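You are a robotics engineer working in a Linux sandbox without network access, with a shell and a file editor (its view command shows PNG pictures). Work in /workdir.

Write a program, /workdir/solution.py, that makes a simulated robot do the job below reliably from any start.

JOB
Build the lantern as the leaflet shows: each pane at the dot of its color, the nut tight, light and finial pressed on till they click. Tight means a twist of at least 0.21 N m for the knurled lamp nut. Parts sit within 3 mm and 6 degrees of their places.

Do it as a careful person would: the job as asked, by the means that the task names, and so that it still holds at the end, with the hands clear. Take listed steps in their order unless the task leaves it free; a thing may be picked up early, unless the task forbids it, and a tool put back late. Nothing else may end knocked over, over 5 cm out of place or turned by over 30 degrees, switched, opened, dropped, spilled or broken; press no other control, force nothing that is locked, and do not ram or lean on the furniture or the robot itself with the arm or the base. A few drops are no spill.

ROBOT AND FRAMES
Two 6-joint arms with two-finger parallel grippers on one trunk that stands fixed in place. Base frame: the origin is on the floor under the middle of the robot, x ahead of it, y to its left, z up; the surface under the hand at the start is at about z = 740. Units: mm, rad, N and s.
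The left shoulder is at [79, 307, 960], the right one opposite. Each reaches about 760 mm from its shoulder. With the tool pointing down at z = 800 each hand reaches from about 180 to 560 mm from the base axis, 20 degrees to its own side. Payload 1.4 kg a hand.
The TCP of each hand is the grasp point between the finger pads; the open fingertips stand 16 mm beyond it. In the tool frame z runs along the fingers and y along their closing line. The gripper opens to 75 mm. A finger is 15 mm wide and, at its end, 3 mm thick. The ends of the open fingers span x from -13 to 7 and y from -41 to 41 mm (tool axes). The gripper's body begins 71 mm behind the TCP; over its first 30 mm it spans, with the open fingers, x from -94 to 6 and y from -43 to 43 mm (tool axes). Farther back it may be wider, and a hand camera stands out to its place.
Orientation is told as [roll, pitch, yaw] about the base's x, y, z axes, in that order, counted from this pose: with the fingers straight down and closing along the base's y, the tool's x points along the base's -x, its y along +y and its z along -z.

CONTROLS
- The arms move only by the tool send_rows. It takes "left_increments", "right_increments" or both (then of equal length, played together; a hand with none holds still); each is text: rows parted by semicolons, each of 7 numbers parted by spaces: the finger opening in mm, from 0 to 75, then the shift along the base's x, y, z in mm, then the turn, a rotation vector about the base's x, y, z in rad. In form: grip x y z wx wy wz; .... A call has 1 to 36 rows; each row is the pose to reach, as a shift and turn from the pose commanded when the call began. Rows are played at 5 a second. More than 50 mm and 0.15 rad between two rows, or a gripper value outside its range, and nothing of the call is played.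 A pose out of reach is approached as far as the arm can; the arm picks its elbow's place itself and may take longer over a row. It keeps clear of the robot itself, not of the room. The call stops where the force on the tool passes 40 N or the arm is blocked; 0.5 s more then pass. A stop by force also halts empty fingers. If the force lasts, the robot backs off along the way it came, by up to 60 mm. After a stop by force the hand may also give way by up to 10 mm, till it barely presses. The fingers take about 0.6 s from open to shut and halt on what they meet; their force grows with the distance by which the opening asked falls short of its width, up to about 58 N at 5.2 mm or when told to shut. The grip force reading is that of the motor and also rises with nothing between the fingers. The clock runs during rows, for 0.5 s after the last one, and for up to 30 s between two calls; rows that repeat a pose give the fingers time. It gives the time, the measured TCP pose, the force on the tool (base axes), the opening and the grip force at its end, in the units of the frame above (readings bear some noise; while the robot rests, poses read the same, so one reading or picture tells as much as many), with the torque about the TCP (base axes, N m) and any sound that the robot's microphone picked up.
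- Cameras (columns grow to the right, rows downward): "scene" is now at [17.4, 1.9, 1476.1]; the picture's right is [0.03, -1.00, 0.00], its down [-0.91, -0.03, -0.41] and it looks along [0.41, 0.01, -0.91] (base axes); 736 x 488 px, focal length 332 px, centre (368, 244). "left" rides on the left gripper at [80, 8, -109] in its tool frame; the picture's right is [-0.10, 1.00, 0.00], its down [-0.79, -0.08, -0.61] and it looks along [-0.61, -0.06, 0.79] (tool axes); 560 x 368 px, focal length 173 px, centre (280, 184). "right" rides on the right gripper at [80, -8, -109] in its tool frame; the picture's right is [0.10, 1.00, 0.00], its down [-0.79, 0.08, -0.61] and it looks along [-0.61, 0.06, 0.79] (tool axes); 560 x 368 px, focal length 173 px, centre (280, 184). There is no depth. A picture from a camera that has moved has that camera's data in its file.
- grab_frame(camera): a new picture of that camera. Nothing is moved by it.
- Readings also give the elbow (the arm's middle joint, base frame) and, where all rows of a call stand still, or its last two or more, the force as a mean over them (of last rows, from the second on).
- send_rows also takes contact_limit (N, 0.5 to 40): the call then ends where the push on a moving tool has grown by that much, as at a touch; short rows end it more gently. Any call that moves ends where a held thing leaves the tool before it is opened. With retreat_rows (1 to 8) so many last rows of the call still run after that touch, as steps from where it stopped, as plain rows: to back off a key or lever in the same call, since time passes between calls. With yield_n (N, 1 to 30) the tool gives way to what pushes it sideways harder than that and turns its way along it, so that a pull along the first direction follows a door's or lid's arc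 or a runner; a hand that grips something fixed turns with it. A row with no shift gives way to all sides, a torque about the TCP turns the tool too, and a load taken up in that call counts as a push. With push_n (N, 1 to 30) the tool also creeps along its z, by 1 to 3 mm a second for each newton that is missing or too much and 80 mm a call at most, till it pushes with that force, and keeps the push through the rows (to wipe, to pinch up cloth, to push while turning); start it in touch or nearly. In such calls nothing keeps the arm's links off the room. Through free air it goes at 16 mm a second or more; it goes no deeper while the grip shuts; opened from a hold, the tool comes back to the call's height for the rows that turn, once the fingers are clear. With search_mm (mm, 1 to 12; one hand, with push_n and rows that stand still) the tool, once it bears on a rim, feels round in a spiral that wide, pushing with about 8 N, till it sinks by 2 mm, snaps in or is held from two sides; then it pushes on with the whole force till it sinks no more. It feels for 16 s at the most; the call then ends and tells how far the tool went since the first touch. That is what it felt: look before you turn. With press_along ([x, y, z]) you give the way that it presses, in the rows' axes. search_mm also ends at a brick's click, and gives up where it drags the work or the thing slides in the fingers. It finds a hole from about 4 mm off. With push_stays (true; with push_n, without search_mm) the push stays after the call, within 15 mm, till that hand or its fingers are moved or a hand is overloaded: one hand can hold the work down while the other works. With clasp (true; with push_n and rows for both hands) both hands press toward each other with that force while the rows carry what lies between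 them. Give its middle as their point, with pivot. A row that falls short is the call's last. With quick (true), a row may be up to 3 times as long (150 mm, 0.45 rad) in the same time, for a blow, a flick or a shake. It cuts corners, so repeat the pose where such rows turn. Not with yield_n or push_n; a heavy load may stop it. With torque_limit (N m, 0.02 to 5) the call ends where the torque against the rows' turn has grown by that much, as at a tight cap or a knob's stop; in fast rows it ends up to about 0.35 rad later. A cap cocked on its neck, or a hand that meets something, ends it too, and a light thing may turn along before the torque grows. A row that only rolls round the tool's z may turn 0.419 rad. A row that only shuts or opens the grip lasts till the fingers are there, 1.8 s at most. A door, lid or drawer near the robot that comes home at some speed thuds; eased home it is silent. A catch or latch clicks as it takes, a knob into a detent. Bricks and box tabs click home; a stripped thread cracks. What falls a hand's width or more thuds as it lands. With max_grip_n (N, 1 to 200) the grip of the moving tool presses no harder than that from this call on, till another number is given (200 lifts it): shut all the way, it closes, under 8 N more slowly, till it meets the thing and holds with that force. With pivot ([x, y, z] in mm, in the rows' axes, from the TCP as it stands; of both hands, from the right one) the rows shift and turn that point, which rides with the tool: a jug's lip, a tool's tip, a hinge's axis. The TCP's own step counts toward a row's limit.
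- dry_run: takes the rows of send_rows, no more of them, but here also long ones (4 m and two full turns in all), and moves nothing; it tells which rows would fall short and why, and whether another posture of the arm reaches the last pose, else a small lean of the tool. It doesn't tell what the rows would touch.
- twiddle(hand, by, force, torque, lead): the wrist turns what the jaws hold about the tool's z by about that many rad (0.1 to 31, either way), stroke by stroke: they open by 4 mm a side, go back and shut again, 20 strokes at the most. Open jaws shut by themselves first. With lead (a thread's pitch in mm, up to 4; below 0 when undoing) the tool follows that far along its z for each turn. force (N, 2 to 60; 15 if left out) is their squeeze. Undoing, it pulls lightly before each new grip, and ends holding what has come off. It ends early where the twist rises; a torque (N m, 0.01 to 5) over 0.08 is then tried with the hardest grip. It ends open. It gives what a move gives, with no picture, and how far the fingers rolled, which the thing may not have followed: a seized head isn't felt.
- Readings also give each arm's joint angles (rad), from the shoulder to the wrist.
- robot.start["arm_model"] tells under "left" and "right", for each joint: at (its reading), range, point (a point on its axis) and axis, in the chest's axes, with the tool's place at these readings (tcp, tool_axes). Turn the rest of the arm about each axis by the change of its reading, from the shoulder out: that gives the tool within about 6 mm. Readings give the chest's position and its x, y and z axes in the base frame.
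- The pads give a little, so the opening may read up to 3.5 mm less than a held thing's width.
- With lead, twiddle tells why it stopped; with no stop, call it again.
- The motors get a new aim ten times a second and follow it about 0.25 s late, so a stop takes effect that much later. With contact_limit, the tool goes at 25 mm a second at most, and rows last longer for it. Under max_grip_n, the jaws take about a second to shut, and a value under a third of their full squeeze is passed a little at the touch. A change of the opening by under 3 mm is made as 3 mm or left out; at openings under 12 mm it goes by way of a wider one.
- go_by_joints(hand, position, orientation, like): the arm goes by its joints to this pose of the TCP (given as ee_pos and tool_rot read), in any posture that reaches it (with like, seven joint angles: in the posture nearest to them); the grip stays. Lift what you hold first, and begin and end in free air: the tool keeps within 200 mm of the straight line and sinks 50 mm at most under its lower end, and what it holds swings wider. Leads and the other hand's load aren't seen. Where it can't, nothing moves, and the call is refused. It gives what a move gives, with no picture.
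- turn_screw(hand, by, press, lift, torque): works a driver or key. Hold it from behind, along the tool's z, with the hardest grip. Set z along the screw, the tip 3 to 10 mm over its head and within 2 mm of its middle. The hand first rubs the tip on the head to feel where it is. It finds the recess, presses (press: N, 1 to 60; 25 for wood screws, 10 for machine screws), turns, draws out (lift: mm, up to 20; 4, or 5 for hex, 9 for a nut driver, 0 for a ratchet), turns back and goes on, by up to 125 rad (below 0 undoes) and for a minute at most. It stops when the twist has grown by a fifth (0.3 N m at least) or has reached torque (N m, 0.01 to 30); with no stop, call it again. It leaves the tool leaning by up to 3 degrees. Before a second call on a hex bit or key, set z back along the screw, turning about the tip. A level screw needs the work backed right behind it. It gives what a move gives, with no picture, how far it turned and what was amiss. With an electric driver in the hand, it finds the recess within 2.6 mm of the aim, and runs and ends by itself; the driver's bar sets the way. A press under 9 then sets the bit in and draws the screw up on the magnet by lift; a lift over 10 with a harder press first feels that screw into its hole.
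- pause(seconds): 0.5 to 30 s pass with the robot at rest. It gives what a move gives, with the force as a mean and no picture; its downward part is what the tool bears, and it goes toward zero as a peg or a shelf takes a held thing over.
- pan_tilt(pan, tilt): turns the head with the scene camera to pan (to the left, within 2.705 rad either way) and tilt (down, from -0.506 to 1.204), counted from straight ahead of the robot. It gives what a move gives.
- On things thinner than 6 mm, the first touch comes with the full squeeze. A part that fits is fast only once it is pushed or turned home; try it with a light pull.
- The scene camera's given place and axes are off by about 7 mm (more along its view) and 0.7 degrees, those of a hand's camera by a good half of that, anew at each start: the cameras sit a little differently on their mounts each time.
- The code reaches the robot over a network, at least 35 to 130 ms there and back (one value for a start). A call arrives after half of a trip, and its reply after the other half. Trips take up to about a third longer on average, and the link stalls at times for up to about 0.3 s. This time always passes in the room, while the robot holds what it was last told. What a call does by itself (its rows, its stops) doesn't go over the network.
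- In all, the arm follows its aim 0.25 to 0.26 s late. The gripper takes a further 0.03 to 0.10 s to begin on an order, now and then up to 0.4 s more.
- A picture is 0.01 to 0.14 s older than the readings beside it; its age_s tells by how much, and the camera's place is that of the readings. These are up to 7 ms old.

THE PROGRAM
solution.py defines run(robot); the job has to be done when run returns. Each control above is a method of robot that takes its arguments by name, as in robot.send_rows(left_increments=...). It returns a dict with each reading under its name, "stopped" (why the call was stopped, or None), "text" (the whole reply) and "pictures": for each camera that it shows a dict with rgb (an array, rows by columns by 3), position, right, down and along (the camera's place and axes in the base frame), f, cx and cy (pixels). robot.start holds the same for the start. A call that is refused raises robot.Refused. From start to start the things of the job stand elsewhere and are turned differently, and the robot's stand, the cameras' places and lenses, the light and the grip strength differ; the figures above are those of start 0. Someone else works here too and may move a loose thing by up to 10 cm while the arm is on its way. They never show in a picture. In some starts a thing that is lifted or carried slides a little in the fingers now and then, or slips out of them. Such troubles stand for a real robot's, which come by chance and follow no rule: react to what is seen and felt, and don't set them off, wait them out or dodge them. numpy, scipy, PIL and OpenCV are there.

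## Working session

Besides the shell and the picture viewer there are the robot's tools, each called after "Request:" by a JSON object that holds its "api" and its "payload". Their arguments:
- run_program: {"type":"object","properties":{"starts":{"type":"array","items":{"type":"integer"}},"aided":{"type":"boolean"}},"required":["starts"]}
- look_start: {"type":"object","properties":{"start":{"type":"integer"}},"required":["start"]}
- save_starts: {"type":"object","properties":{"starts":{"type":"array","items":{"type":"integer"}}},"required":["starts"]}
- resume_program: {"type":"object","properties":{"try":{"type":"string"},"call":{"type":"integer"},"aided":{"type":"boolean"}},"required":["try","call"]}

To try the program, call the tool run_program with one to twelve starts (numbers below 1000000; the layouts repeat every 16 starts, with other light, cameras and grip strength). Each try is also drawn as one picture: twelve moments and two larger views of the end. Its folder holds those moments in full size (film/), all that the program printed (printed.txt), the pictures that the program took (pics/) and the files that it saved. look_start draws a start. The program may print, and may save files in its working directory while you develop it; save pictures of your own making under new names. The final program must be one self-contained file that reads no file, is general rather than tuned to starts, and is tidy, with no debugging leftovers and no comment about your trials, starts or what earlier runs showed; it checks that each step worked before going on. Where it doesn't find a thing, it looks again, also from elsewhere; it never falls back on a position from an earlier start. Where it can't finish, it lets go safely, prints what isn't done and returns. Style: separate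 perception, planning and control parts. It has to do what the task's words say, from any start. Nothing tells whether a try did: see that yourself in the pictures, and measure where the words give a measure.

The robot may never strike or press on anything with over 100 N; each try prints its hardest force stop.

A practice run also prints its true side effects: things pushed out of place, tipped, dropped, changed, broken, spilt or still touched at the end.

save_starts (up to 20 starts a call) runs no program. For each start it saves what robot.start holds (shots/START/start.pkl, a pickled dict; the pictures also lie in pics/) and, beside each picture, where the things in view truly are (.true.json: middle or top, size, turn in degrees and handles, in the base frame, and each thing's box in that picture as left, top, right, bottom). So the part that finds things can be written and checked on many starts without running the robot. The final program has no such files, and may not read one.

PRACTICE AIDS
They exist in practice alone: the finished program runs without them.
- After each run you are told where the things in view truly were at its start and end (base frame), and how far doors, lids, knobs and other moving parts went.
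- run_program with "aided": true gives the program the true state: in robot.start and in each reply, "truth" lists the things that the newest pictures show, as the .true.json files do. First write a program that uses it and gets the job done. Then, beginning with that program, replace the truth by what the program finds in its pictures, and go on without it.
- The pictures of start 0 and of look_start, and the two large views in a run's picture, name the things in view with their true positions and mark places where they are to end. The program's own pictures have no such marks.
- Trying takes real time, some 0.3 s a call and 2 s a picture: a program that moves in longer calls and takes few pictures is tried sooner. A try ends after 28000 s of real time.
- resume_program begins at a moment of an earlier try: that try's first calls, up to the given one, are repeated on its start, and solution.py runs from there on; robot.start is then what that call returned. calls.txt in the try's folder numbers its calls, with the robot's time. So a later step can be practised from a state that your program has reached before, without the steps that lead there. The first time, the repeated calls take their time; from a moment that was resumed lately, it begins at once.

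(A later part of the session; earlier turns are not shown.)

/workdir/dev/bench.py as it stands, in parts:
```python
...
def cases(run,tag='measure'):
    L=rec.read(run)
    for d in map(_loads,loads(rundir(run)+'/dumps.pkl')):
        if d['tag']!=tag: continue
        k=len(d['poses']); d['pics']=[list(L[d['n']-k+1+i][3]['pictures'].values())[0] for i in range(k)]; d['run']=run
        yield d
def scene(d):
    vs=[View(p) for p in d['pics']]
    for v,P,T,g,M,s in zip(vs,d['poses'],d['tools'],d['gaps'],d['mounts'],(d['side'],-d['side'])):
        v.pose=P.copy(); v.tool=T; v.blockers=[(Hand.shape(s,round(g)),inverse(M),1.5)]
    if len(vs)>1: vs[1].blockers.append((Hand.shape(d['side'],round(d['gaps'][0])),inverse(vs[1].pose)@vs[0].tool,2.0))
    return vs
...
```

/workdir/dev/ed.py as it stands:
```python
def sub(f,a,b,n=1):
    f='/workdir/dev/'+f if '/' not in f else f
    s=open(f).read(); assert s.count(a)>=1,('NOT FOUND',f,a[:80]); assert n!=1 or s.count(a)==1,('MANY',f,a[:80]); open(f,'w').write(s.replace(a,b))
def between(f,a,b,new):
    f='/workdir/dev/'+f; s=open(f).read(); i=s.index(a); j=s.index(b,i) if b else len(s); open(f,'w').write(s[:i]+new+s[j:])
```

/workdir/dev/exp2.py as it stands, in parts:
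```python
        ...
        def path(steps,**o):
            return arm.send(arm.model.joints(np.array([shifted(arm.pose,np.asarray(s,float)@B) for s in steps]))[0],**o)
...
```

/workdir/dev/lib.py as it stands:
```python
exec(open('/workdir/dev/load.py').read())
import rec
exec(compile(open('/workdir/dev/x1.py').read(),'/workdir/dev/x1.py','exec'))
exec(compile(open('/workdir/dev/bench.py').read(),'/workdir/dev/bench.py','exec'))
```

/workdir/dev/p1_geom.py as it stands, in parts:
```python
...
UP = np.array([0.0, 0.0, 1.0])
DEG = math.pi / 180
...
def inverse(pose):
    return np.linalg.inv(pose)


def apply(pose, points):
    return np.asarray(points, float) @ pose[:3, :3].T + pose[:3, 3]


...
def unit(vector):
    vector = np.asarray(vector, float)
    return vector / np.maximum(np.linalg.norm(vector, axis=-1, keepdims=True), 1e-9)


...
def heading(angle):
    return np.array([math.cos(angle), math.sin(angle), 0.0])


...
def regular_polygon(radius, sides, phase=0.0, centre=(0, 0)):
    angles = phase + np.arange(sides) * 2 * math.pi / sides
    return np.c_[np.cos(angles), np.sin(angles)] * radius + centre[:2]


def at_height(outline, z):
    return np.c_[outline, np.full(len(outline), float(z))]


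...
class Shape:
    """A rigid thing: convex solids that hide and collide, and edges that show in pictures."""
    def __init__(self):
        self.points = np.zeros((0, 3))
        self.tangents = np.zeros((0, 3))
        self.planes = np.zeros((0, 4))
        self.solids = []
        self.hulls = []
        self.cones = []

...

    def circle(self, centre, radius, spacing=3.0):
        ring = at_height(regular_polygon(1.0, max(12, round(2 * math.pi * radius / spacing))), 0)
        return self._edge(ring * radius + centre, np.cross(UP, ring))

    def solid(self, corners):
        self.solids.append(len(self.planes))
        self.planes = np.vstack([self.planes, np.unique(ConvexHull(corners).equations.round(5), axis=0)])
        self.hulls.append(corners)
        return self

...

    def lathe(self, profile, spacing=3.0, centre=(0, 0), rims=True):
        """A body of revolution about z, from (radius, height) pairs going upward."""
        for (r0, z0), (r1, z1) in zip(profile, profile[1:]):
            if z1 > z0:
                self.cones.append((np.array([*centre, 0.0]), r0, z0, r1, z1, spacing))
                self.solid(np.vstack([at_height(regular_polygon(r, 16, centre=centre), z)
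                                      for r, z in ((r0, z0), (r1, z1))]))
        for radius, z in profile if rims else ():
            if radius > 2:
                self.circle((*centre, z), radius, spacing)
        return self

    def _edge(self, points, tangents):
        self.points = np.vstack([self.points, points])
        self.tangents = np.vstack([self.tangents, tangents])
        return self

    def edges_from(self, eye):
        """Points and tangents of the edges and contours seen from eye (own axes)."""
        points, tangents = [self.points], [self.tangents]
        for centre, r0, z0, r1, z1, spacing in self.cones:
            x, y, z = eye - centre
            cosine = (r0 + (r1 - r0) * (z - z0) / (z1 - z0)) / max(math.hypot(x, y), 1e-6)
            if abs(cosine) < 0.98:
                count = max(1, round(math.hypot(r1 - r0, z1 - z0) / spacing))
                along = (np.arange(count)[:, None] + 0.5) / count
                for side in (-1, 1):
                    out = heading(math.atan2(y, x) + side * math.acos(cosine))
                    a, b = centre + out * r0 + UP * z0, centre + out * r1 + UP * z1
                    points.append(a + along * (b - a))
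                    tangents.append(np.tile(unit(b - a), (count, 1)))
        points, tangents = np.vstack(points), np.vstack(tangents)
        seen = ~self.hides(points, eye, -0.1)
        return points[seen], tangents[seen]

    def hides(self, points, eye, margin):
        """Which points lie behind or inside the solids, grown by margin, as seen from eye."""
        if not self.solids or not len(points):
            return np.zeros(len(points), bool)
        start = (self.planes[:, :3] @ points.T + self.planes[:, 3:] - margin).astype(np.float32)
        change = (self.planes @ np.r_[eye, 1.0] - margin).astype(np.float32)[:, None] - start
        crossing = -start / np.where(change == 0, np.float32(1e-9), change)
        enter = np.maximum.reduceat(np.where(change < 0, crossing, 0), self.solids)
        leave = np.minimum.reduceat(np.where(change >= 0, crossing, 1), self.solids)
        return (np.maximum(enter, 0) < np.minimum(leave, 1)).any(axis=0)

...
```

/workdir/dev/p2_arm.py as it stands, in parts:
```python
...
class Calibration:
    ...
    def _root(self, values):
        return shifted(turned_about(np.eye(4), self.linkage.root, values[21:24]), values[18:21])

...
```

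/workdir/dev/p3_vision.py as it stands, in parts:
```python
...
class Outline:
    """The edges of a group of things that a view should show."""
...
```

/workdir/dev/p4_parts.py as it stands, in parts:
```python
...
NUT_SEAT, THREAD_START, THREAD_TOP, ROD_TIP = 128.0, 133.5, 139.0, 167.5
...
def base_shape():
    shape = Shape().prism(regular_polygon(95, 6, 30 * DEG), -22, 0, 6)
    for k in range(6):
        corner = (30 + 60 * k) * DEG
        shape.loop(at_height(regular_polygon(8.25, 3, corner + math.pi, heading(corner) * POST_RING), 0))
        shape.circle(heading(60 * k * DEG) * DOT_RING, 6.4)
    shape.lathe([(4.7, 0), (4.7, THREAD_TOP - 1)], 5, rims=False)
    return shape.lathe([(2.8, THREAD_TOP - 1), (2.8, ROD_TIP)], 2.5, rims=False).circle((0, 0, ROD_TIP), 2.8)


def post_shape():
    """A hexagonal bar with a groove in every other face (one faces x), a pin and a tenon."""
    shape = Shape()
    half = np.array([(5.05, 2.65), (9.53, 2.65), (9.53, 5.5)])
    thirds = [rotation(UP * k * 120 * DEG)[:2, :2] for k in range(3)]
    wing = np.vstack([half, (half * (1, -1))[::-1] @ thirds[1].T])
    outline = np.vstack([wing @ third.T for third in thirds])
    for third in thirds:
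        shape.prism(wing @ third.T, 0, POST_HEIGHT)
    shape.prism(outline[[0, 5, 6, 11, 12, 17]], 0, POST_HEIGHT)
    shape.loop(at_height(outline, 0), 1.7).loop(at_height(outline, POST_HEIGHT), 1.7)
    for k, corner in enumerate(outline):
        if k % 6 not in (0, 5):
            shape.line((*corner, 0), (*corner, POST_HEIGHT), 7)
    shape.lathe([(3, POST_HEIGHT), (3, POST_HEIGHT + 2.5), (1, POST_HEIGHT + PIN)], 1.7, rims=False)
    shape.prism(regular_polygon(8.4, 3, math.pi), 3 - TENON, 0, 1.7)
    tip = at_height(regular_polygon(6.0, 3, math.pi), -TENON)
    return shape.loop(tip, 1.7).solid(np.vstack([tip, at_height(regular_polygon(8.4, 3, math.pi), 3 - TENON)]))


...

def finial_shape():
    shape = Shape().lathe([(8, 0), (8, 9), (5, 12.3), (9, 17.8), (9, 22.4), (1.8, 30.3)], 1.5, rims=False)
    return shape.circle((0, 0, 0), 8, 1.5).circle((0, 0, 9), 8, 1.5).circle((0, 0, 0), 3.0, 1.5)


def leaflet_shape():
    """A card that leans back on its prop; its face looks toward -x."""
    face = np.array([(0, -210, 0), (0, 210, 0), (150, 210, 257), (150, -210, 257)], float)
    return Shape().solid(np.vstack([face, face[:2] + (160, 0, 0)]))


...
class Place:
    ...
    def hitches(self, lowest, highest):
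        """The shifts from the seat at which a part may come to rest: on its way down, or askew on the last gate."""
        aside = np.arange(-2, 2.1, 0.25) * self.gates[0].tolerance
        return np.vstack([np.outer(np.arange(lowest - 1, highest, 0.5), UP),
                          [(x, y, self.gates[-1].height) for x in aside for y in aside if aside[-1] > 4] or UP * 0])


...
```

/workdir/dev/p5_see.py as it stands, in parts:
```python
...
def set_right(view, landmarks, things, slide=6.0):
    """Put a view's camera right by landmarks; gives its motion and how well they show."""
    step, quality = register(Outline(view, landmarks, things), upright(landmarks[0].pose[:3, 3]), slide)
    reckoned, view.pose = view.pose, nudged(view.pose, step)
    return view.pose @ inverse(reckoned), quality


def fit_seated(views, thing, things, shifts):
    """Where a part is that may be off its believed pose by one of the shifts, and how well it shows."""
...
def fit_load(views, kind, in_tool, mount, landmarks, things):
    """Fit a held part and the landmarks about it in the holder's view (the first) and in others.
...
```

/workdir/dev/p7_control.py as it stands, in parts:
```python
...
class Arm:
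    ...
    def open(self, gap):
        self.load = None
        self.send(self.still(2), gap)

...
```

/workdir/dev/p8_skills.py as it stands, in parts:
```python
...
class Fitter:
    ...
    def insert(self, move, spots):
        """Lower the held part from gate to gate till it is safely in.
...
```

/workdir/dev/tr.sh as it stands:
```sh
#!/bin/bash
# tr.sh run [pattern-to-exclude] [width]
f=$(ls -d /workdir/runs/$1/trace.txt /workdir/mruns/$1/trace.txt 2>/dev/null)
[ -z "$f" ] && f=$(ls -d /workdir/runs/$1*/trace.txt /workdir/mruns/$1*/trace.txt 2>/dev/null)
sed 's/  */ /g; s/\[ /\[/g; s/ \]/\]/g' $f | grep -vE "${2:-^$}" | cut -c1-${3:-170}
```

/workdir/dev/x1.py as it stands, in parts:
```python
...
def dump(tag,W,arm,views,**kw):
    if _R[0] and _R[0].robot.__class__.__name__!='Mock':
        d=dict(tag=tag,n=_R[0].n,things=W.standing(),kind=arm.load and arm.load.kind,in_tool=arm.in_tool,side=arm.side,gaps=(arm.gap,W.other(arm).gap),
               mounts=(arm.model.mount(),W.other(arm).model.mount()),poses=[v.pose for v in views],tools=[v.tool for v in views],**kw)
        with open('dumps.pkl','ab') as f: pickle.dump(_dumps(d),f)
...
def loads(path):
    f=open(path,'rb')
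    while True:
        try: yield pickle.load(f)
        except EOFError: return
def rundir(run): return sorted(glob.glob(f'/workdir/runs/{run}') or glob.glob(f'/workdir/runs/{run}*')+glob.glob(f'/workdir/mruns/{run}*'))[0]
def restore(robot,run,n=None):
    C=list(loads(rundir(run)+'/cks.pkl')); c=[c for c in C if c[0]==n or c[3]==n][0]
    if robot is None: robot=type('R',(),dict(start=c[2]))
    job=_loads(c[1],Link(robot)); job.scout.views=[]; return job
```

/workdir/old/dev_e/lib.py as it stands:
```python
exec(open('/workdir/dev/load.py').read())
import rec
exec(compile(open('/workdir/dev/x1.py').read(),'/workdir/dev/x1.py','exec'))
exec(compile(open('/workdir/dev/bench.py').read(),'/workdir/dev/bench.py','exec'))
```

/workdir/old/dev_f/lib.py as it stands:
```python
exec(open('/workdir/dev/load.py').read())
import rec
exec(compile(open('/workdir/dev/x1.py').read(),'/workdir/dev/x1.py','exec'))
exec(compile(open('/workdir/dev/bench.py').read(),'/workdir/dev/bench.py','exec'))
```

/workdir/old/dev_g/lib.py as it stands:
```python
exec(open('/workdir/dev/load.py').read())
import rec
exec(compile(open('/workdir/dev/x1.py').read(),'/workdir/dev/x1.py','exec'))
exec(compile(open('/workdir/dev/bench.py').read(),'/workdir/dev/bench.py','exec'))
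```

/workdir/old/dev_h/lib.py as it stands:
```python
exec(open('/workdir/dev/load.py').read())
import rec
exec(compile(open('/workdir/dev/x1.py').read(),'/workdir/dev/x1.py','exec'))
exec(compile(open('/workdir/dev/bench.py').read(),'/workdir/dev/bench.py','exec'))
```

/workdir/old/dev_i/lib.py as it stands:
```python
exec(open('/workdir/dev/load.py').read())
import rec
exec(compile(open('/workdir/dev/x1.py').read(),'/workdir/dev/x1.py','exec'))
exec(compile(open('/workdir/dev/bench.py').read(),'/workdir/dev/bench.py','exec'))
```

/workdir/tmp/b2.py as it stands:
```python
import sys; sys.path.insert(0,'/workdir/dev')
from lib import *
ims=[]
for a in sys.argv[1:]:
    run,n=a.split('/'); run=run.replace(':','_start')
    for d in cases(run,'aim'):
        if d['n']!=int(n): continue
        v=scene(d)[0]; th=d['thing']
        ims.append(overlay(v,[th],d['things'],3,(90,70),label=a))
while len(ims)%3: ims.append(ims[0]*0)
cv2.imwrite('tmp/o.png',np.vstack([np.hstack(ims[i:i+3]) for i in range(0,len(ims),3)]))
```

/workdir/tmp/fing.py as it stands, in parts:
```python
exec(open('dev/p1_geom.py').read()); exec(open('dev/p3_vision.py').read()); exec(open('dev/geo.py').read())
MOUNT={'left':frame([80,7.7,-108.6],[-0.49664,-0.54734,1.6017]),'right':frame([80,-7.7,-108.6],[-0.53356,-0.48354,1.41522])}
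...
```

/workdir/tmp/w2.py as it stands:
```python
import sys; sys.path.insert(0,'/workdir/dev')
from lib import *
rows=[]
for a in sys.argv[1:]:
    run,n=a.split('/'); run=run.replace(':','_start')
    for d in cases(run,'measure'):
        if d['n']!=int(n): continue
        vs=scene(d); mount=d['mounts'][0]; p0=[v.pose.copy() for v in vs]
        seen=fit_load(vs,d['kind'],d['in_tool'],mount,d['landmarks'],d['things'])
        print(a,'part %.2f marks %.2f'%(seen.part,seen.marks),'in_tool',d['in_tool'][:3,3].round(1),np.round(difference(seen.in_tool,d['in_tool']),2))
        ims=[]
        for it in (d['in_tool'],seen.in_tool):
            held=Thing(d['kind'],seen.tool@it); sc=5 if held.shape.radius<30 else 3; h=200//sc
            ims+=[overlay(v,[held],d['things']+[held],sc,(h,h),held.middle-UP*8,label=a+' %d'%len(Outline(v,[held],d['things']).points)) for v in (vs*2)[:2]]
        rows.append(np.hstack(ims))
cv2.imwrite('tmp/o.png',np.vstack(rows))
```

View /workdir/tmp/o.png

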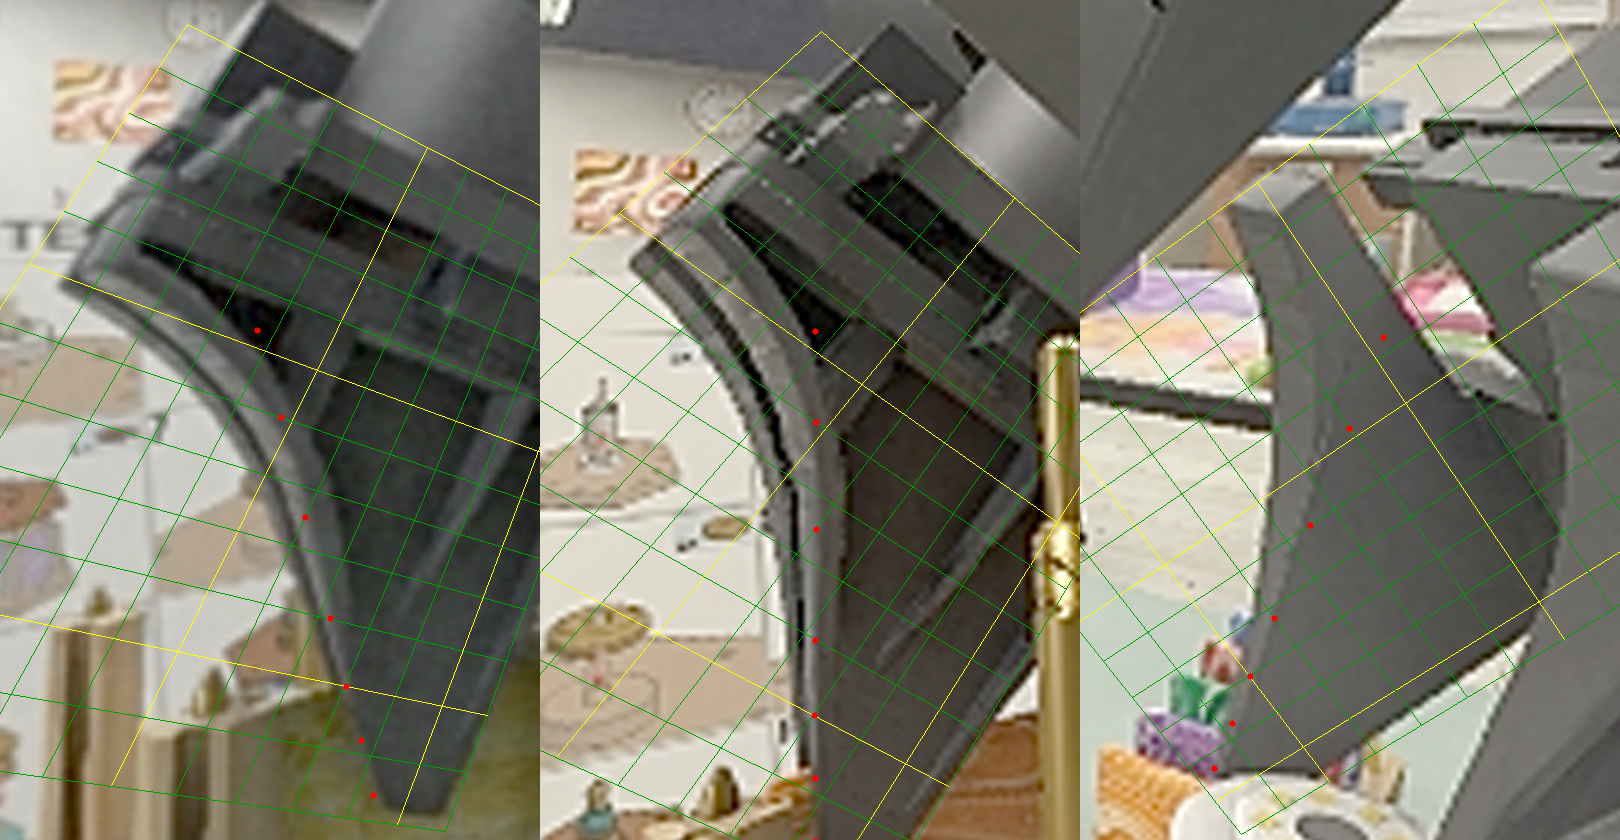

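```bash
cd /workdir; PYTHONPATH=dev python - <<'E'
from ed import *
f='p1_geom.py'
sub(f,"""        self.tangents = np.zeros((0, 3))
        self.planes""","""        self.tangents = np.zeros((0, 3))
        self.rounded = np.zeros(0, bool)
        self.planes""")
sub(f,"""    def circle(self, centre, radius, spacing=3.0):
        ring = at_height(regular_polygon(1.0, max(12, round(2 * math.pi * radius / spacing))), 0)
        return self._edge(ring * radius + centre, np.cross(UP, ring))""","""    def circle(self, centre, radius, spacing=3.0, rounded=False):
        ring = at_height(regular_polygon(1.0, max(12, round(2 * math.pi * radius / spacing))), 0)
        return self._edge(ring * radius + centre, np.cross(UP, ring), rounded)""")
sub(f,"""    def lathe(self, profile, spacing=3.0, centre=(0, 0), rims=True):
        \"\"\"A body of revolution about z, from (radius, height) pairs going upward.\"\"\"
        for (r0, z0), (r1, z1) in zip(profile, profile[1:]):
            if z1 > z0:
                self.cones.append((np.array([*centre, 0.0]), r0, z0, r1, z1, spacing))
                self.solid(np.vstack([at_height(regular_polygon(r, 16, centre=centre), z)
                                      for r, z in ((r0, z0), (r1, z1))]))
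        for radius, z in profile if rims else ():
            if radius > 2:
                self.circle((*centre, z), radius, spacing)
        return self

    def _edge(self, points, tangents):
        self.points = np.vstack([self.points, points])
        self.tangents = np.vstack([self.tangents, tangents])
        return self
""","""    def lathe(self, profile, spacing=3.0, rounded=False):
        \"\"\"A body of revolution about z, from (radius, height) pairs going upward; rounded rims show only as contours.\"\"\"
        for (r0, z0), (r1, z1) in zip(profile, profile[1:]):
            if z1 > z0:
                self.cones.append((r0, z0, r1, z1, spacing))
                self.solid(np.vstack([at_height(regular_polygon(r, 16), z) for r, z in ((r0, z0), (r1, z1))]))
        for radius, z in profile[1:-1] if rounded else profile:
            self.circle(UP * z, radius, spacing, rounded)
        return self

    def _edge(self, points, tangents, rounded=False):
        self.points = np.vstack([self.points, points])
        self.tangents = np.vstack([self.tangents, tangents])
        self.rounded = np.r_[self.rounded, np.full(len(points), rounded)]
        return self
""")
between(f,"        points, tangents = [self.points], [self.tangents]\n","    def hides(","""        points, tangents, (x, y, z) = [self.points], [self.tangents], eye
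        for r0, z0, r1, z1, spacing in self.cones:
            cosine = (r0 + (r1 - r0) * (z - z0) / (z1 - z0)) / max(math.hypot(x, y), 1e-6)
            if abs(cosine) < 0.98:
                count = max(1, round(math.hypot(r1 - r0, z1 - z0) / spacing))
                along = (np.arange(count)[:, None] + 0.5) / count
                for side in (-1, 1):
                    out = heading(math.atan2(y, x) + side * math.acos(cosine))
                    a, b = out * r0 + UP * z0, out * r1 + UP * z1
                    points.append(a + along * (b - a))
                    tangents.append(np.tile(unit(b - a), (count, 1)))
        probes = np.vstack([self.points + 2.0 * unit(self.points - eye) * self.rounded[:, None], *points[1:]])
        seen = ~self.hides(probes, eye, -0.1)
        return np.vstack(points)[seen], np.vstack(tangents)[seen]

""")
f='p4_parts.py'
sub(f,"5, rims=False)\n    return shape.lathe([(2.8, THREAD_TOP - 1), (2.8, ROD_TIP)], 2.5, rims=False)","5, rounded=True)\n    return shape.lathe([(2.8, THREAD_TOP - 1), (2.8, ROD_TIP)], 2.5, rounded=True)")
sub(f,"1.7, rims=False)","1.7, rounded=True)")
between(f,"def finial_shape","def leaflet_shape","""def finial_shape():
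    shape = Shape().lathe([(8, 0), (8, 9)], 1.5).circle((0, 0, 0), 3.0, 1.5)
    return shape.lathe([(8, 9), (5, 12.3), (9, 17.8), (9, 22.4), (1.8, 30.3)], 1.5, rounded=True)


""")
E
cat dev/ed.py; grep -n "rims\|centre=" dev/*.py | head; sed -n 150,200p dev/p1_geom.py; dev/tr.sh 038_start63 | awk '/MOVE carry finial/,0' | head -70
```

```text
def sub(f,a,b,n=1):
    f='/workdir/dev/'+f if '/' not in f else f
    s=open(f).read(); assert s.count(a)>=1,('NOT FOUND',f,a[:80]); assert n!=1 or s.count(a)==1,('MANY',f,a[:80]); open(f,'w').write(s.replace(a,b))
def between(f,a,b,new):
    f='/workdir/dev/'+f; s=open(f).read(); i=s.index(a); j=s.index(b,i) if b else len(s); open(f,'w').write(s[:i]+new+s[j:])
dev/bench.py:14:def overlay(v,group,things,sc=2,half=None,centre=None,label=None):
dev/p1_geom.py:108:def regular_polygon(radius, sides, phase=0.0, centre=(0, 0)):
dev/p1_geom.py:168:        """A body of revolution about z, from (radius, height) pairs going upward; rounded rims show only as contours."""
dev/p2_arm.py:202:        return shape.prism(regular_polygon(33, 12, centre=(-44, 0)), -200, -101)
        self.solids.append(len(self.planes))
        self.planes = np.vstack([self.planes, np.unique(ConvexHull(corners).equations.round(5), axis=0)])
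        self.hulls.append(corners)
        return self

    def box(self, low, high):
        return self.solid(np.array(list(itertools.product(*zip(low, high))), float))

    def prism(self, outline, low, high, spacing=None):
        """An upright convex prism; its edges are used only if they are given a spacing."""
        bottom, top = at_height(outline, low), at_height(outline, high)
        if spacing:
            self.loop(bottom, spacing).loop(top, spacing)
            for a, b in zip(bottom, top):
                self.line(a, b, spacing)
        return self.solid(np.vstack([bottom, top]))

    def lathe(self, profile, spacing=3.0, rounded=False):
        """A body of revolution about z, from (radius, height) pairs going upward; rounded rims show only as contours."""
        for (r0, z0), (r1, z1) in zip(profile, profile[1:]):
            if z1 > z0:
                self.cones.append((r0, z0, r1, z1, spacing))
                self.solid(np.vstack([at_height(regular_polygon(r, 16), z) for r, z in ((r0, z0), (r1, z1))]))
        for radius, z in profile[1:-1] if rounded else profile:
            self.circle(UP * z, radius, spacing, rounded)
        return self

    def _edge(self, points, tangents, rounded=False):
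        self.points = np.vstack([self.points, points])
        self.tangents = np.vstack([self.tangents, tangents])
        self.rounded = np.r_[self.rounded, np.full(len(points), rounded)]
        return self

    def edges_from(self, eye):
        """Points and tangents of the edges and contours seen from eye (own axes)."""
        points, tangents, (x, y, z) = [self.points], [self.tangents], eye
        for r0, z0, r1, z1, spacing in self.cones:
            cosine = (r0 + (r1 - r0) * (z - z0) / (z1 - z0)) / max(math.hypot(x, y), 1e-6)
            if abs(cosine) < 0.98:
                count = max(1, round(math.hypot(r1 - r0, z1 - z0) / spacing))
                along = (np.arange(count)[:, None] + 0.5) / count
                for side in (-1, 1):
                    out = heading(math.atan2(y, x) + side * math.acos(cosine))
                    a, b = out * r0 + UP * z0, out * r1 + UP * z1
                    points.append(a + along * (b - a))
                    tangents.append(np.tile(unit(b - a), (count, 1)))
        probes = np.vstack([self.points + 2.0 * unit(self.points - eye) * self.rounded[:, None], *points[1:]])
        seen = ~self.hides(probes, eye, -0.1)
        return np.vstack(points)[seen], np.vstack(tangents)[seen]

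    def hides(self, points, eye, margin):
[564] MOVE carry finial right 3.46 tilt 50.0 from [374.94 -294.54 748.] to [409.54 -38.09 921.] clock 1086.0
[564] go [('right', 2, 27)]
[566] aim finial 0.69 [54] [0.45 -1.92 -0.51 0. 0. 0.01]
[568] aim finial 0.64 [43] [3.81 -1.75 -0.58 0. 0. 0.]
[569] ease 19.7
[571] shut [0.96 -0.26 1.11] F [-0.7 1. -0.1] T [-0.01 -0.07 -0.07] gap 16.0/58 
[572] go [('left', 1, 6), ('right', 2, 33)]
[575] measure 0.58 0.6 slid [0.7 0.17 -0.] dG [-3.36 0.01 -8.23 0. -0. 0.] drift [-0.41 -0.77 -0.45]
[575] align 10 [-0.19 -8.91 22.4] [-0.75 0.57 0.19]
[576] settle [-0.19 0.59 -0.02]
[577] settle [0.95 0.15 0.14]
[578] settle [1.17 0.65 -0.15]
[579] settle [-0.68 -0.34 0.41]
[580] settle [0.01 -0.08 0.57]
[582] measure 0.53 0.63 slid [0.57 0.03 -0.] dG [-8.63 -0.75 -2.77 -0. 0. 0.01] drift [-0.26 -0.97 -0.54]
[582] align 10 [1.14 -7.71 -4.36] [0.31 -0.08 -0.33]
[583] settle [-0.47 0.84 1.03]
[584] settle [0.29 -0.44 -0.25]
[585] settle [0.06 0.09 -0.05]
[587] measure 0.48 0.56 slid [-0.21 -0.07 0.] dG [1.42 -0.27 0.54 0. 0.01 0.] drift [-0.38 -0.85 -0.39]
[587] align 10 [-0.5 1.47 0.87] [0.34 0.37 -0.07]
[588] settle [0.08 -0.38 -0.94]
[590] measure 0.51 0.56 slid [-0.17 0.24 0.] dG [-7.06 -1.07 -2.94 0. 0.01 0.02] drift [-0.12 -1.14 -0.54]
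[590] align 10 [1.48 -7.73 -4.57] [0.23 1.02 -0.56]
[591] settle [-0.68 -0.43 0.72]
[592] settle [-0.38 0.12 -0.2]
[594] measure 0.59 0.58 slid [-0.05 -0.16 -0.] dG [2.15 -0.08 1.49 0. 0.01 0.] drift [-0.45 -1.01 -0.49]
[594] align 10 [-1.55 2.81 0.53] [0.46 0.59 -0.18]
[595] settle [0.3 -0.12 -0.63]
[597] measure 0.52 0.59 slid [0.06 -0.11 0.] dG [-3.44 -0.58 -1.21 0. 0.01 0.01] drift [-0.39 -0.87 -0.32]
[597] at [0.78 -3.04 11.74]
[597] blocked 1 Gate(height=10.5, tolerance=0.5, feel=True)
[598] align 10 [2.51 -2.85 3.49] [0.55 0.07 -0.2]
[599] settle [-1.5 -0.02 4.58]
[600] settle [-0.65 -0.43 -0.69]
[601] settle [0.48 -0.87 -0.93]
[602] settle [0.21 -0.44 -0.41]
[604] measure 0.43 0.53 slid [-0.02 0.08 -0.] dG [-2.61 -0.75 -0.86 -0. 0.01 0.01] drift [-0.39 -1.08 -0.55]
[604] align 10 [0.3 -3.26 -1.99] [0.07 0.54 -0.33]
[605] settle [-0.64 0.71 0.78]
[606] settle [-0.05 -0.67 -0.89]
[607] settle [-0.1 0.46 -0.8]
[609] measure 0.38 0.57 slid [-0.03 -0.16 0.] dG [0.56 -0.4 0.47 0. 0.01 0.01] drift [-0.45 -0.97 -0.63]
[609] align 10 [-0.76 1.28 -0.79] [0.44 0.41 -0.19]
[610] settle [0.74 0.09 1.94]
[611] settle [-0.86 0.19 -0.62]
[612] settle [0.07 -0.46 -0.27]
[614] measure 0.35 0.55 slid [0.06 -0.07 0.] dG [-0.1 0.03 0.1 -0. 0. -0.] drift [-0.44 -0.97 -0.28]
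[614] align 10 [0.05 -0.37 -0.06] [-0.04 0.23 0.02]
[615] sank 6 [-0.05 0.11 7.62] F [-2.9 -0.9 1.6] T [0.05 0.11 -0.05] gap 16.0/58 
[616] sank -2 [0.39 -0.48 -2.22] F [-0.4 0.6 2.6] T [0.06 0.14 -0.05] gap 16.0/58 
[616] at [0.39 -0.48 -2.22]
[617] press 6 -15.42 F [-0.2 0. 3.2] T [-0.23 0.1 -0.01] gap 16.0/58 
[618] press 6 0.02 F [-1.6 -1.8 7.3] T [-0.32 0.09 0.02] gap 16.0/58 
[619] press 10 -0.77 F [0.6 -2.7 10.2] T [-0.41 0.06 0.] gap 16.0/58 
[620] press 14 0.12 F [-0.3 -4.6 13.8] T [-0.59 0.04 0.05] gap 16.0/58 
[621] press 18 -0.23 F [-0.5 -8. 17.7] T [-0.76 0.1 0.07] gap 16.0/58 
[623] clicked False
[625] seat finial 2 0.26 [-0.13 0.18 -0.38 -0. -0. -0.]
[625] TROUBLE the finial is not where it was
[625] checkpoint
[626] checkpoint
[626] go [('right', 2, 26)]
[628] in place? 0.0 [0. 0. 0.]
[628] search finial [] 
[628] go [('right', 3, 23)]
[630] in place? 0.0 [0. 0. 0.]
[630] search finial [] 
[630] go [('left', 1, 14), ('right', 2, 24)]
[633] in place? 0.18 [-0.07 0.04 -1.41]
```

```bash
cd /workdir; python tmp/w2.py 038:63/575 038:63/582 038:63/590; cp tmp/o.png tmp/o1.png; python tmp/b2.py 038:63/566 038:63/568
```

```text
038:63/575 part 0.58 marks 0.59 in_tool [-13.6   0.   24.8] [ 2.1   0.47 -4.91 -0.01 -0.02 -0.01]
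038:63/582 part 0.52 marks 0.63 in_tool [-17.    0.   16.6] [-8.72 -0.95 -2.85 -0.    0.01  0.01]
038:63/590 part 0.48 marks 0.56 in_tool [-24.2  -1.   14.4] [-7.01 -1.15 -2.93  0.    0.01  0.02]
```

View /workdir/tmp/o1.png

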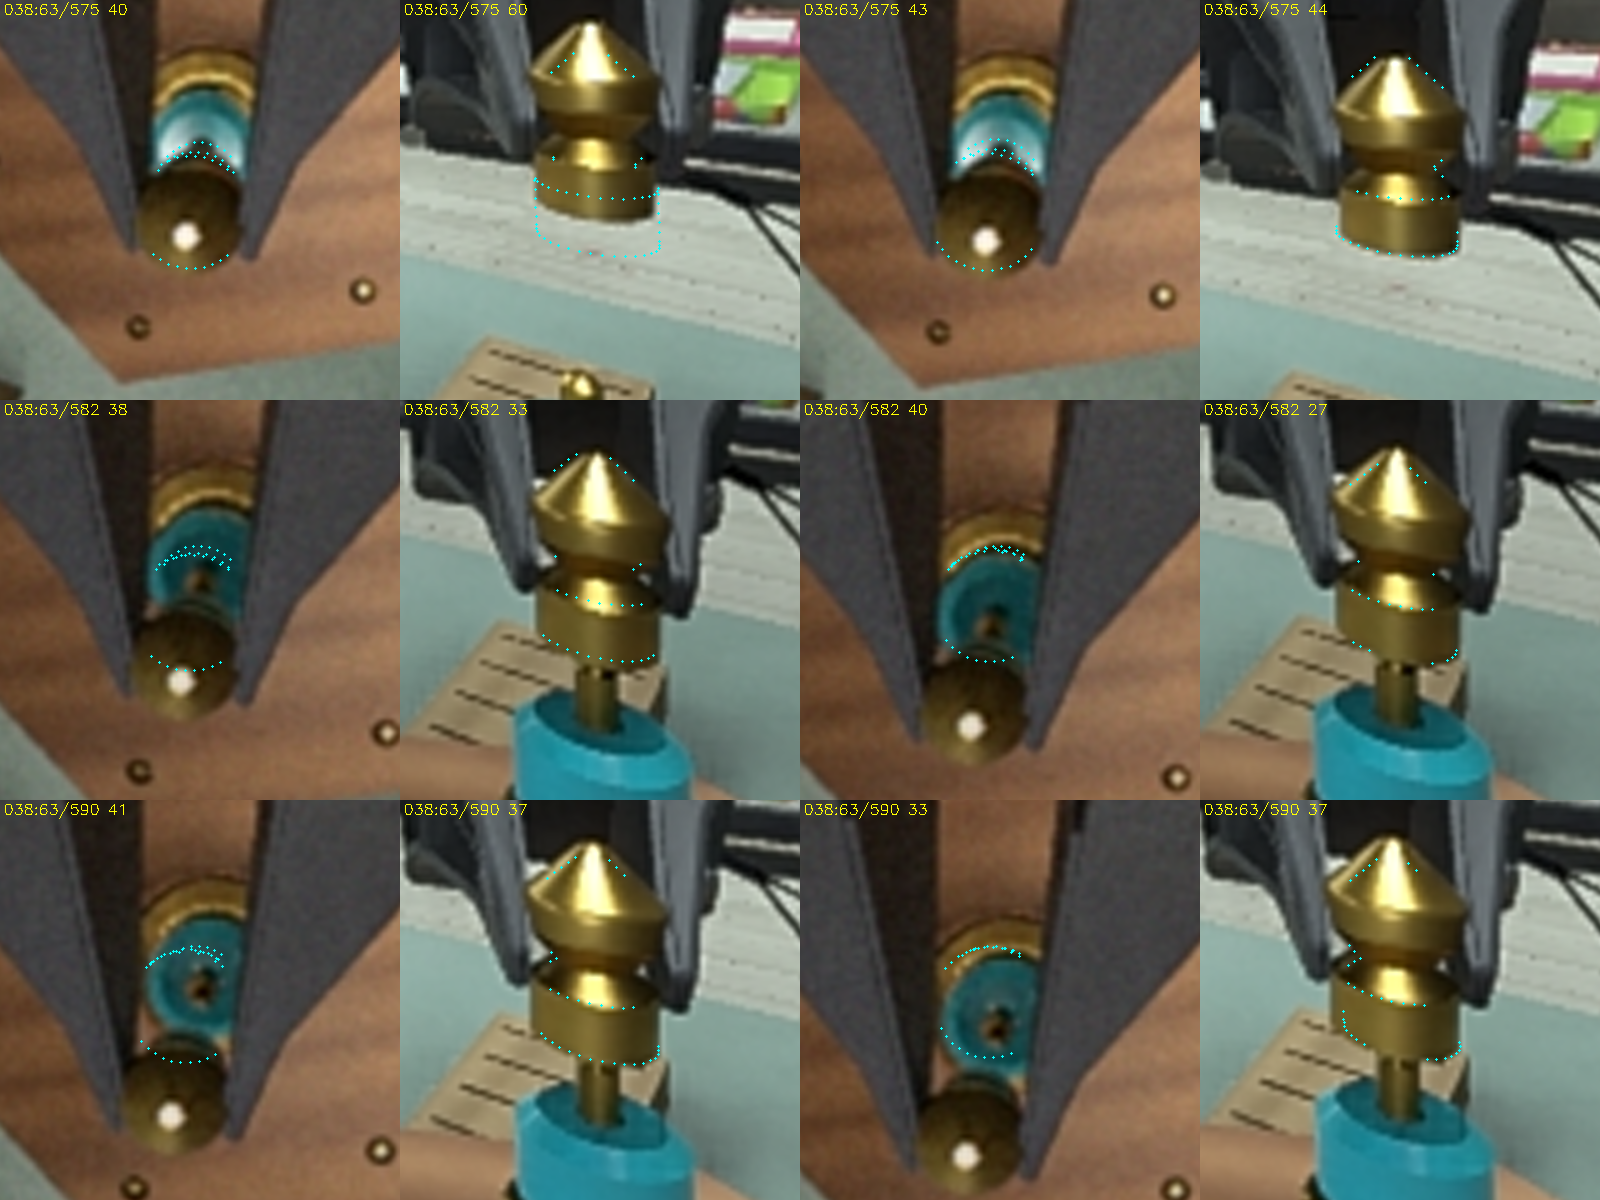

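```bash
cd /workdir; cat > tmp/c1.py <<'E'
import sys; sys.path.insert(0,'/workdir/dev')
from lib import *
kinds=sys.argv[1].split(',')
for run in sys.argv[2:]:
    it=None; out=[]; last=None
    for d in cases(run,'measure'):
        if d['kind'] not in kinds: continue
        if d['kind']!=last or d['n']-ln>25: it=d['in_tool']; first=it; out.append('\n  %s %s tilt %d:'%(run,d['kind'],math.acos(-inverse(it)[2,2])/DEG))
        last=d['kind']; ln=d['n']
        vs=scene(d); s=fit_load(vs,d['kind'],it,d['mounts'][0],d['landmarks'],d['things'])
        if s.part>np.clip(.58*s.marks,.3,.41): it=s.in_tool
        e=(s.in_tool-first)[:3,3]; out.append('%d(%.0f,%.0f|%.2f)'%(d['n'],e[0],e[2],s.part))
    print(' '.join(out),end='')
print()
E
(python tmp/c1.py finial 038_start63 038_start55 038_start56 038_start57 038_start58 038_start60 038_start61 038_start62 038_start65 038_start66 > tmp/c1a.txt &  python tmp/c1.py finial 037_start{43..54} > tmp/c1b.txt; wait); cat tmp/c1a.txt tmp/c1b.txt
```

```text
  038_start63 finial tilt 50: 575(2,-5|0.58) 582(2,-5|0.53) 587(2,-5|0.62) 590(2,-5|0.60) 594(2,-5|0.54) 597(2,-5|0.52) 604(2,-5|0.56) 609(2,-5|0.54) 614(2,-5|0.57)
  038_start55 finial tilt 54: 614(1,-2|0.60) 617(1,-3|0.62)
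  038_start56 finial tilt 54: 626(-0,-4|0.59) 634(-0,-4|0.44) 639(2,-6|0.51)
  038_start57 finial tilt 65: 620(1,-2|0.59) 625(1,-2|0.62)
  038_start58 finial tilt 54: 816(3,-4|0.54) 823(3,-4|0.53) 828(3,-4|0.52)
  038_start60 finial tilt 54: 563(1,-1|0.53) 569(1,-2|0.62) 574(1,-1|0.59) 580(1,-1|0.58)
  038_start61 finial tilt 85: 633(1,-3|0.76) 641(1,-3|0.69) 646(1,-3|0.71) 651(2,-6|0.70)
  038_start62 finial tilt 65: 676(5,-4|0.65) 683(5,-5|0.75) 691(5,-5|0.73) 697(5,-4|0.75) 702(5,-4|0.77)
  038_start65 finial tilt 54: 645(1,-1|0.61) 652(1,-2|0.62) 658(1,-1|0.62) 664(2,-1|0.52) 668(2,-2|0.61) 672(5,-10|0.67) 681(5,-10|0.59) 689(4,-8|0.67) 697(4,-8|0.67) 705(4,-7|0.60) 712(4,-8|0.61) 716(4,-8|0.66) 724(4,-8|0.66) 732(4,-8|0.72) 739(4,-8|0.71)
  038_start66 finial tilt 54: 625(2,-1|0.55) 632(2,-1|0.57)

  037_start43 finial tilt 45: 671(-9,-2|0.63) 678(-10,-2|0.61)
  037_start44 finial tilt 54: 593(2,-3|0.62) 596(3,-3|0.54)
  037_start45 finial tilt 85: 527(0,-3|0.76) 530(0,-3|0.78) 535(1,-8|0.78)
  037_start46 finial tilt 65: 610(5,-3|0.75) 613(5,-3|0.70) 619(5,-3|0.70)
  037_start47 finial tilt 50: 608(1,-5|0.67) 612(-0,-5|0.56) 620(-0,-5|0.54) 625(-0,-5|0.54)
  037_start48 finial tilt 54: 630(2,-3|0.57) 638(2,-3|0.51) 643(3,-4|0.59)
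  037_start49 finial tilt 54: 613(2,-2|0.52) 618(2,-2|0.52)
  037_start50 finial tilt 54: 671(3,-2|0.52) 678(3,-3|0.49) 685(3,-2|0.55) 690(5,-6|0.54)
  037_start51 finial tilt 54: 616(1,-1|0.56) 621(1,-1|0.55)
  037_start52 finial tilt 54: 673(4,-3|0.54) 680(4,-3|0.53) 686(7,-9|0.45) 695(7,-8|0.48) 700(6,-8|0.48) 707(6,-7|0.46) 712(7,-10|0.52)
  037_start53 finial tilt 54: 630(2,-3|0.61) 636(2,-3|0.54)
  037_start54 finial tilt 80: 624(2,-3|0.53) 632(1,-2|0.60) 640(2,-3|0.51) 646(2,-2|0.56)
```

```bash
cd /workdir; cat > tmp/c2.py <<'E'
import sys; sys.path.insert(0,'/workdir/dev')
from lib import *
out=[]
for run in sys.argv[2:]:
    for d in cases(run,'seat'):
        vs=scene(d); th=d['thing']; things=[t for t in d['things'] if t.place is not th.place]
        vs=[v for v in vs if set_right(v,d['landmarks'],things+[th])[1]>0.24]
        if not vs: continue
        H=th.place.hitches(0,th.place.safe+5); r=[]
        for sub in [vs]+([[v] for v in vs] if len(vs)>1 else []):
            p,q=fit_seated(sub,th,things,H); r.append((q,(p-th.pose)[2,3],sum(len(Outline(v,[th],things).points) for v in sub)))
        out.append((run,d['n'],th.kind,r))
pickle.dump(out,open(sys.argv[1],'wb'))
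E
(python tmp/c2.py tmp/c2a.pkl 038_start{55..66} & python tmp/c2.py tmp/c2b.pkl 037_start{43..54}; wait); python - <<'E'
import pickle,numpy as np
O=pickle.load(open('/workdir/tmp/c2a.pkl','rb'))+pickle.load(open('/workdir/tmp/c2b.pkl','rb'))
for k in ('tube','post','pane','roof','cap','nut','bead','finial','light'):
    S=[o for o in O if o[2]==k]
    if S: print(k,len(S),'q',np.percentile([o[3][0][0] for o in S],[0,5,50]).round(2),'gap',np.percentile([o[3][0][1] for o in S],[0,5,50,95,100]).round(1))
for o in O:
    if o[3][0][0]<0.45 or o[3][0][1]>1.7: print(o[:3],np.round(o[3],2).tolist())
E
python - <<'E'
import sys; sys.path.insert(0,'/workdir/dev')
from lib import *
for run in ['038_start%d'%k for k in range(55,67)]:
    C=list(loads(rundir(run)+'/cks.pkl')); job=restore(None,run,C[0][0])
    print(run,[apply(a.model._root(a.model.values),np.array([(154,100*a.side,860),(154,300*a.side,860)])).round(1).tolist() for a in job.world.arms])
E
```

```text
038_start55 [[[160.1, 98.8, 858.8], [158.4, 298.8, 860.6]], [[143.2, -102.0, 863.5], [143.3, -302.0, 863.3]]]
038_start56 [[[168.9, 97.7, 858.8], [169.9, 297.7, 860.7]], [[154.0, -100.6, 861.3], [154.5, -300.6, 861.8]]]
038_start57 [[[151.1, 107.9, 857.5], [150.1, 307.9, 859.7]], [[142.5, -93.6, 863.2], [142.2, -293.6, 862.8]]]
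038_start58 [[[190.2, 107.5, 855.6], [192.0, 307.5, 857.7]], [[169.0, -92.9, 861.2], [168.7, -292.9, 861.3]]]
038_start59 [[[151.9, 88.4, 864.5], [152.8, 288.4, 865.2]], [[175.8, -113.0, 858.2], [172.9, -313.0, 859.3]]]
038_start60 [[[154.2, 96.2, 861.1], [157.2, 296.2, 862.5]], [[173.8, -96.5, 860.5], [172.3, -296.5, 860.8]]]
038_start61 [[[148.5, 95.1, 862.0], [149.5, 295.1, 862.6]], [[154.2, -104.1, 858.8], [153.9, -304.1, 859.8]]]
038_start62 [[[147.8, 93.7, 861.9], [148.5, 293.7, 861.9]], [[160.9, -107.1, 858.9], [161.5, -307.1, 860.0]]]
038_start63 [[[142.0, 99.4, 863.4], [144.0, 299.4, 865.6]], [[157.8, -98.4, 861.3], [156.6, -298.4, 861.5]]]
038_start64 [[[151.4, 105.0, 863.0], [151.6, 305.0, 864.3]], [[148.6, -92.6, 862.0], [146.5, -292.6, 862.1]]]
038_start65 [[[160.4, 101.6, 860.8], [162.2, 301.6, 862.2]], [[148.4, -95.8, 864.4], [147.1, -295.8, 864.2]]]
038_start66 [[[177.0, 104.9, 854.8], [175.8, 304.9, 856.4]], [[141.0, -97.2, 862.7], [140.9, -297.2, 862.3]]]Traceback (most recent call last):
  File "/workdir/tmp/c2.py", line 9, in <module>
    H=th.place.hitches(0,th.place.safe+5); r=[]
      ^^^^^^^^^^^^^^^^
AttributeError: 'NoneType' object has no attribute 'hitches'
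Traceback (most recent call last):
  File "<stdin>", line 2, in <module>
FileNotFoundError: [Errno 2] No such file or directory: '/workdir/tmp/c2b.pkl'
```

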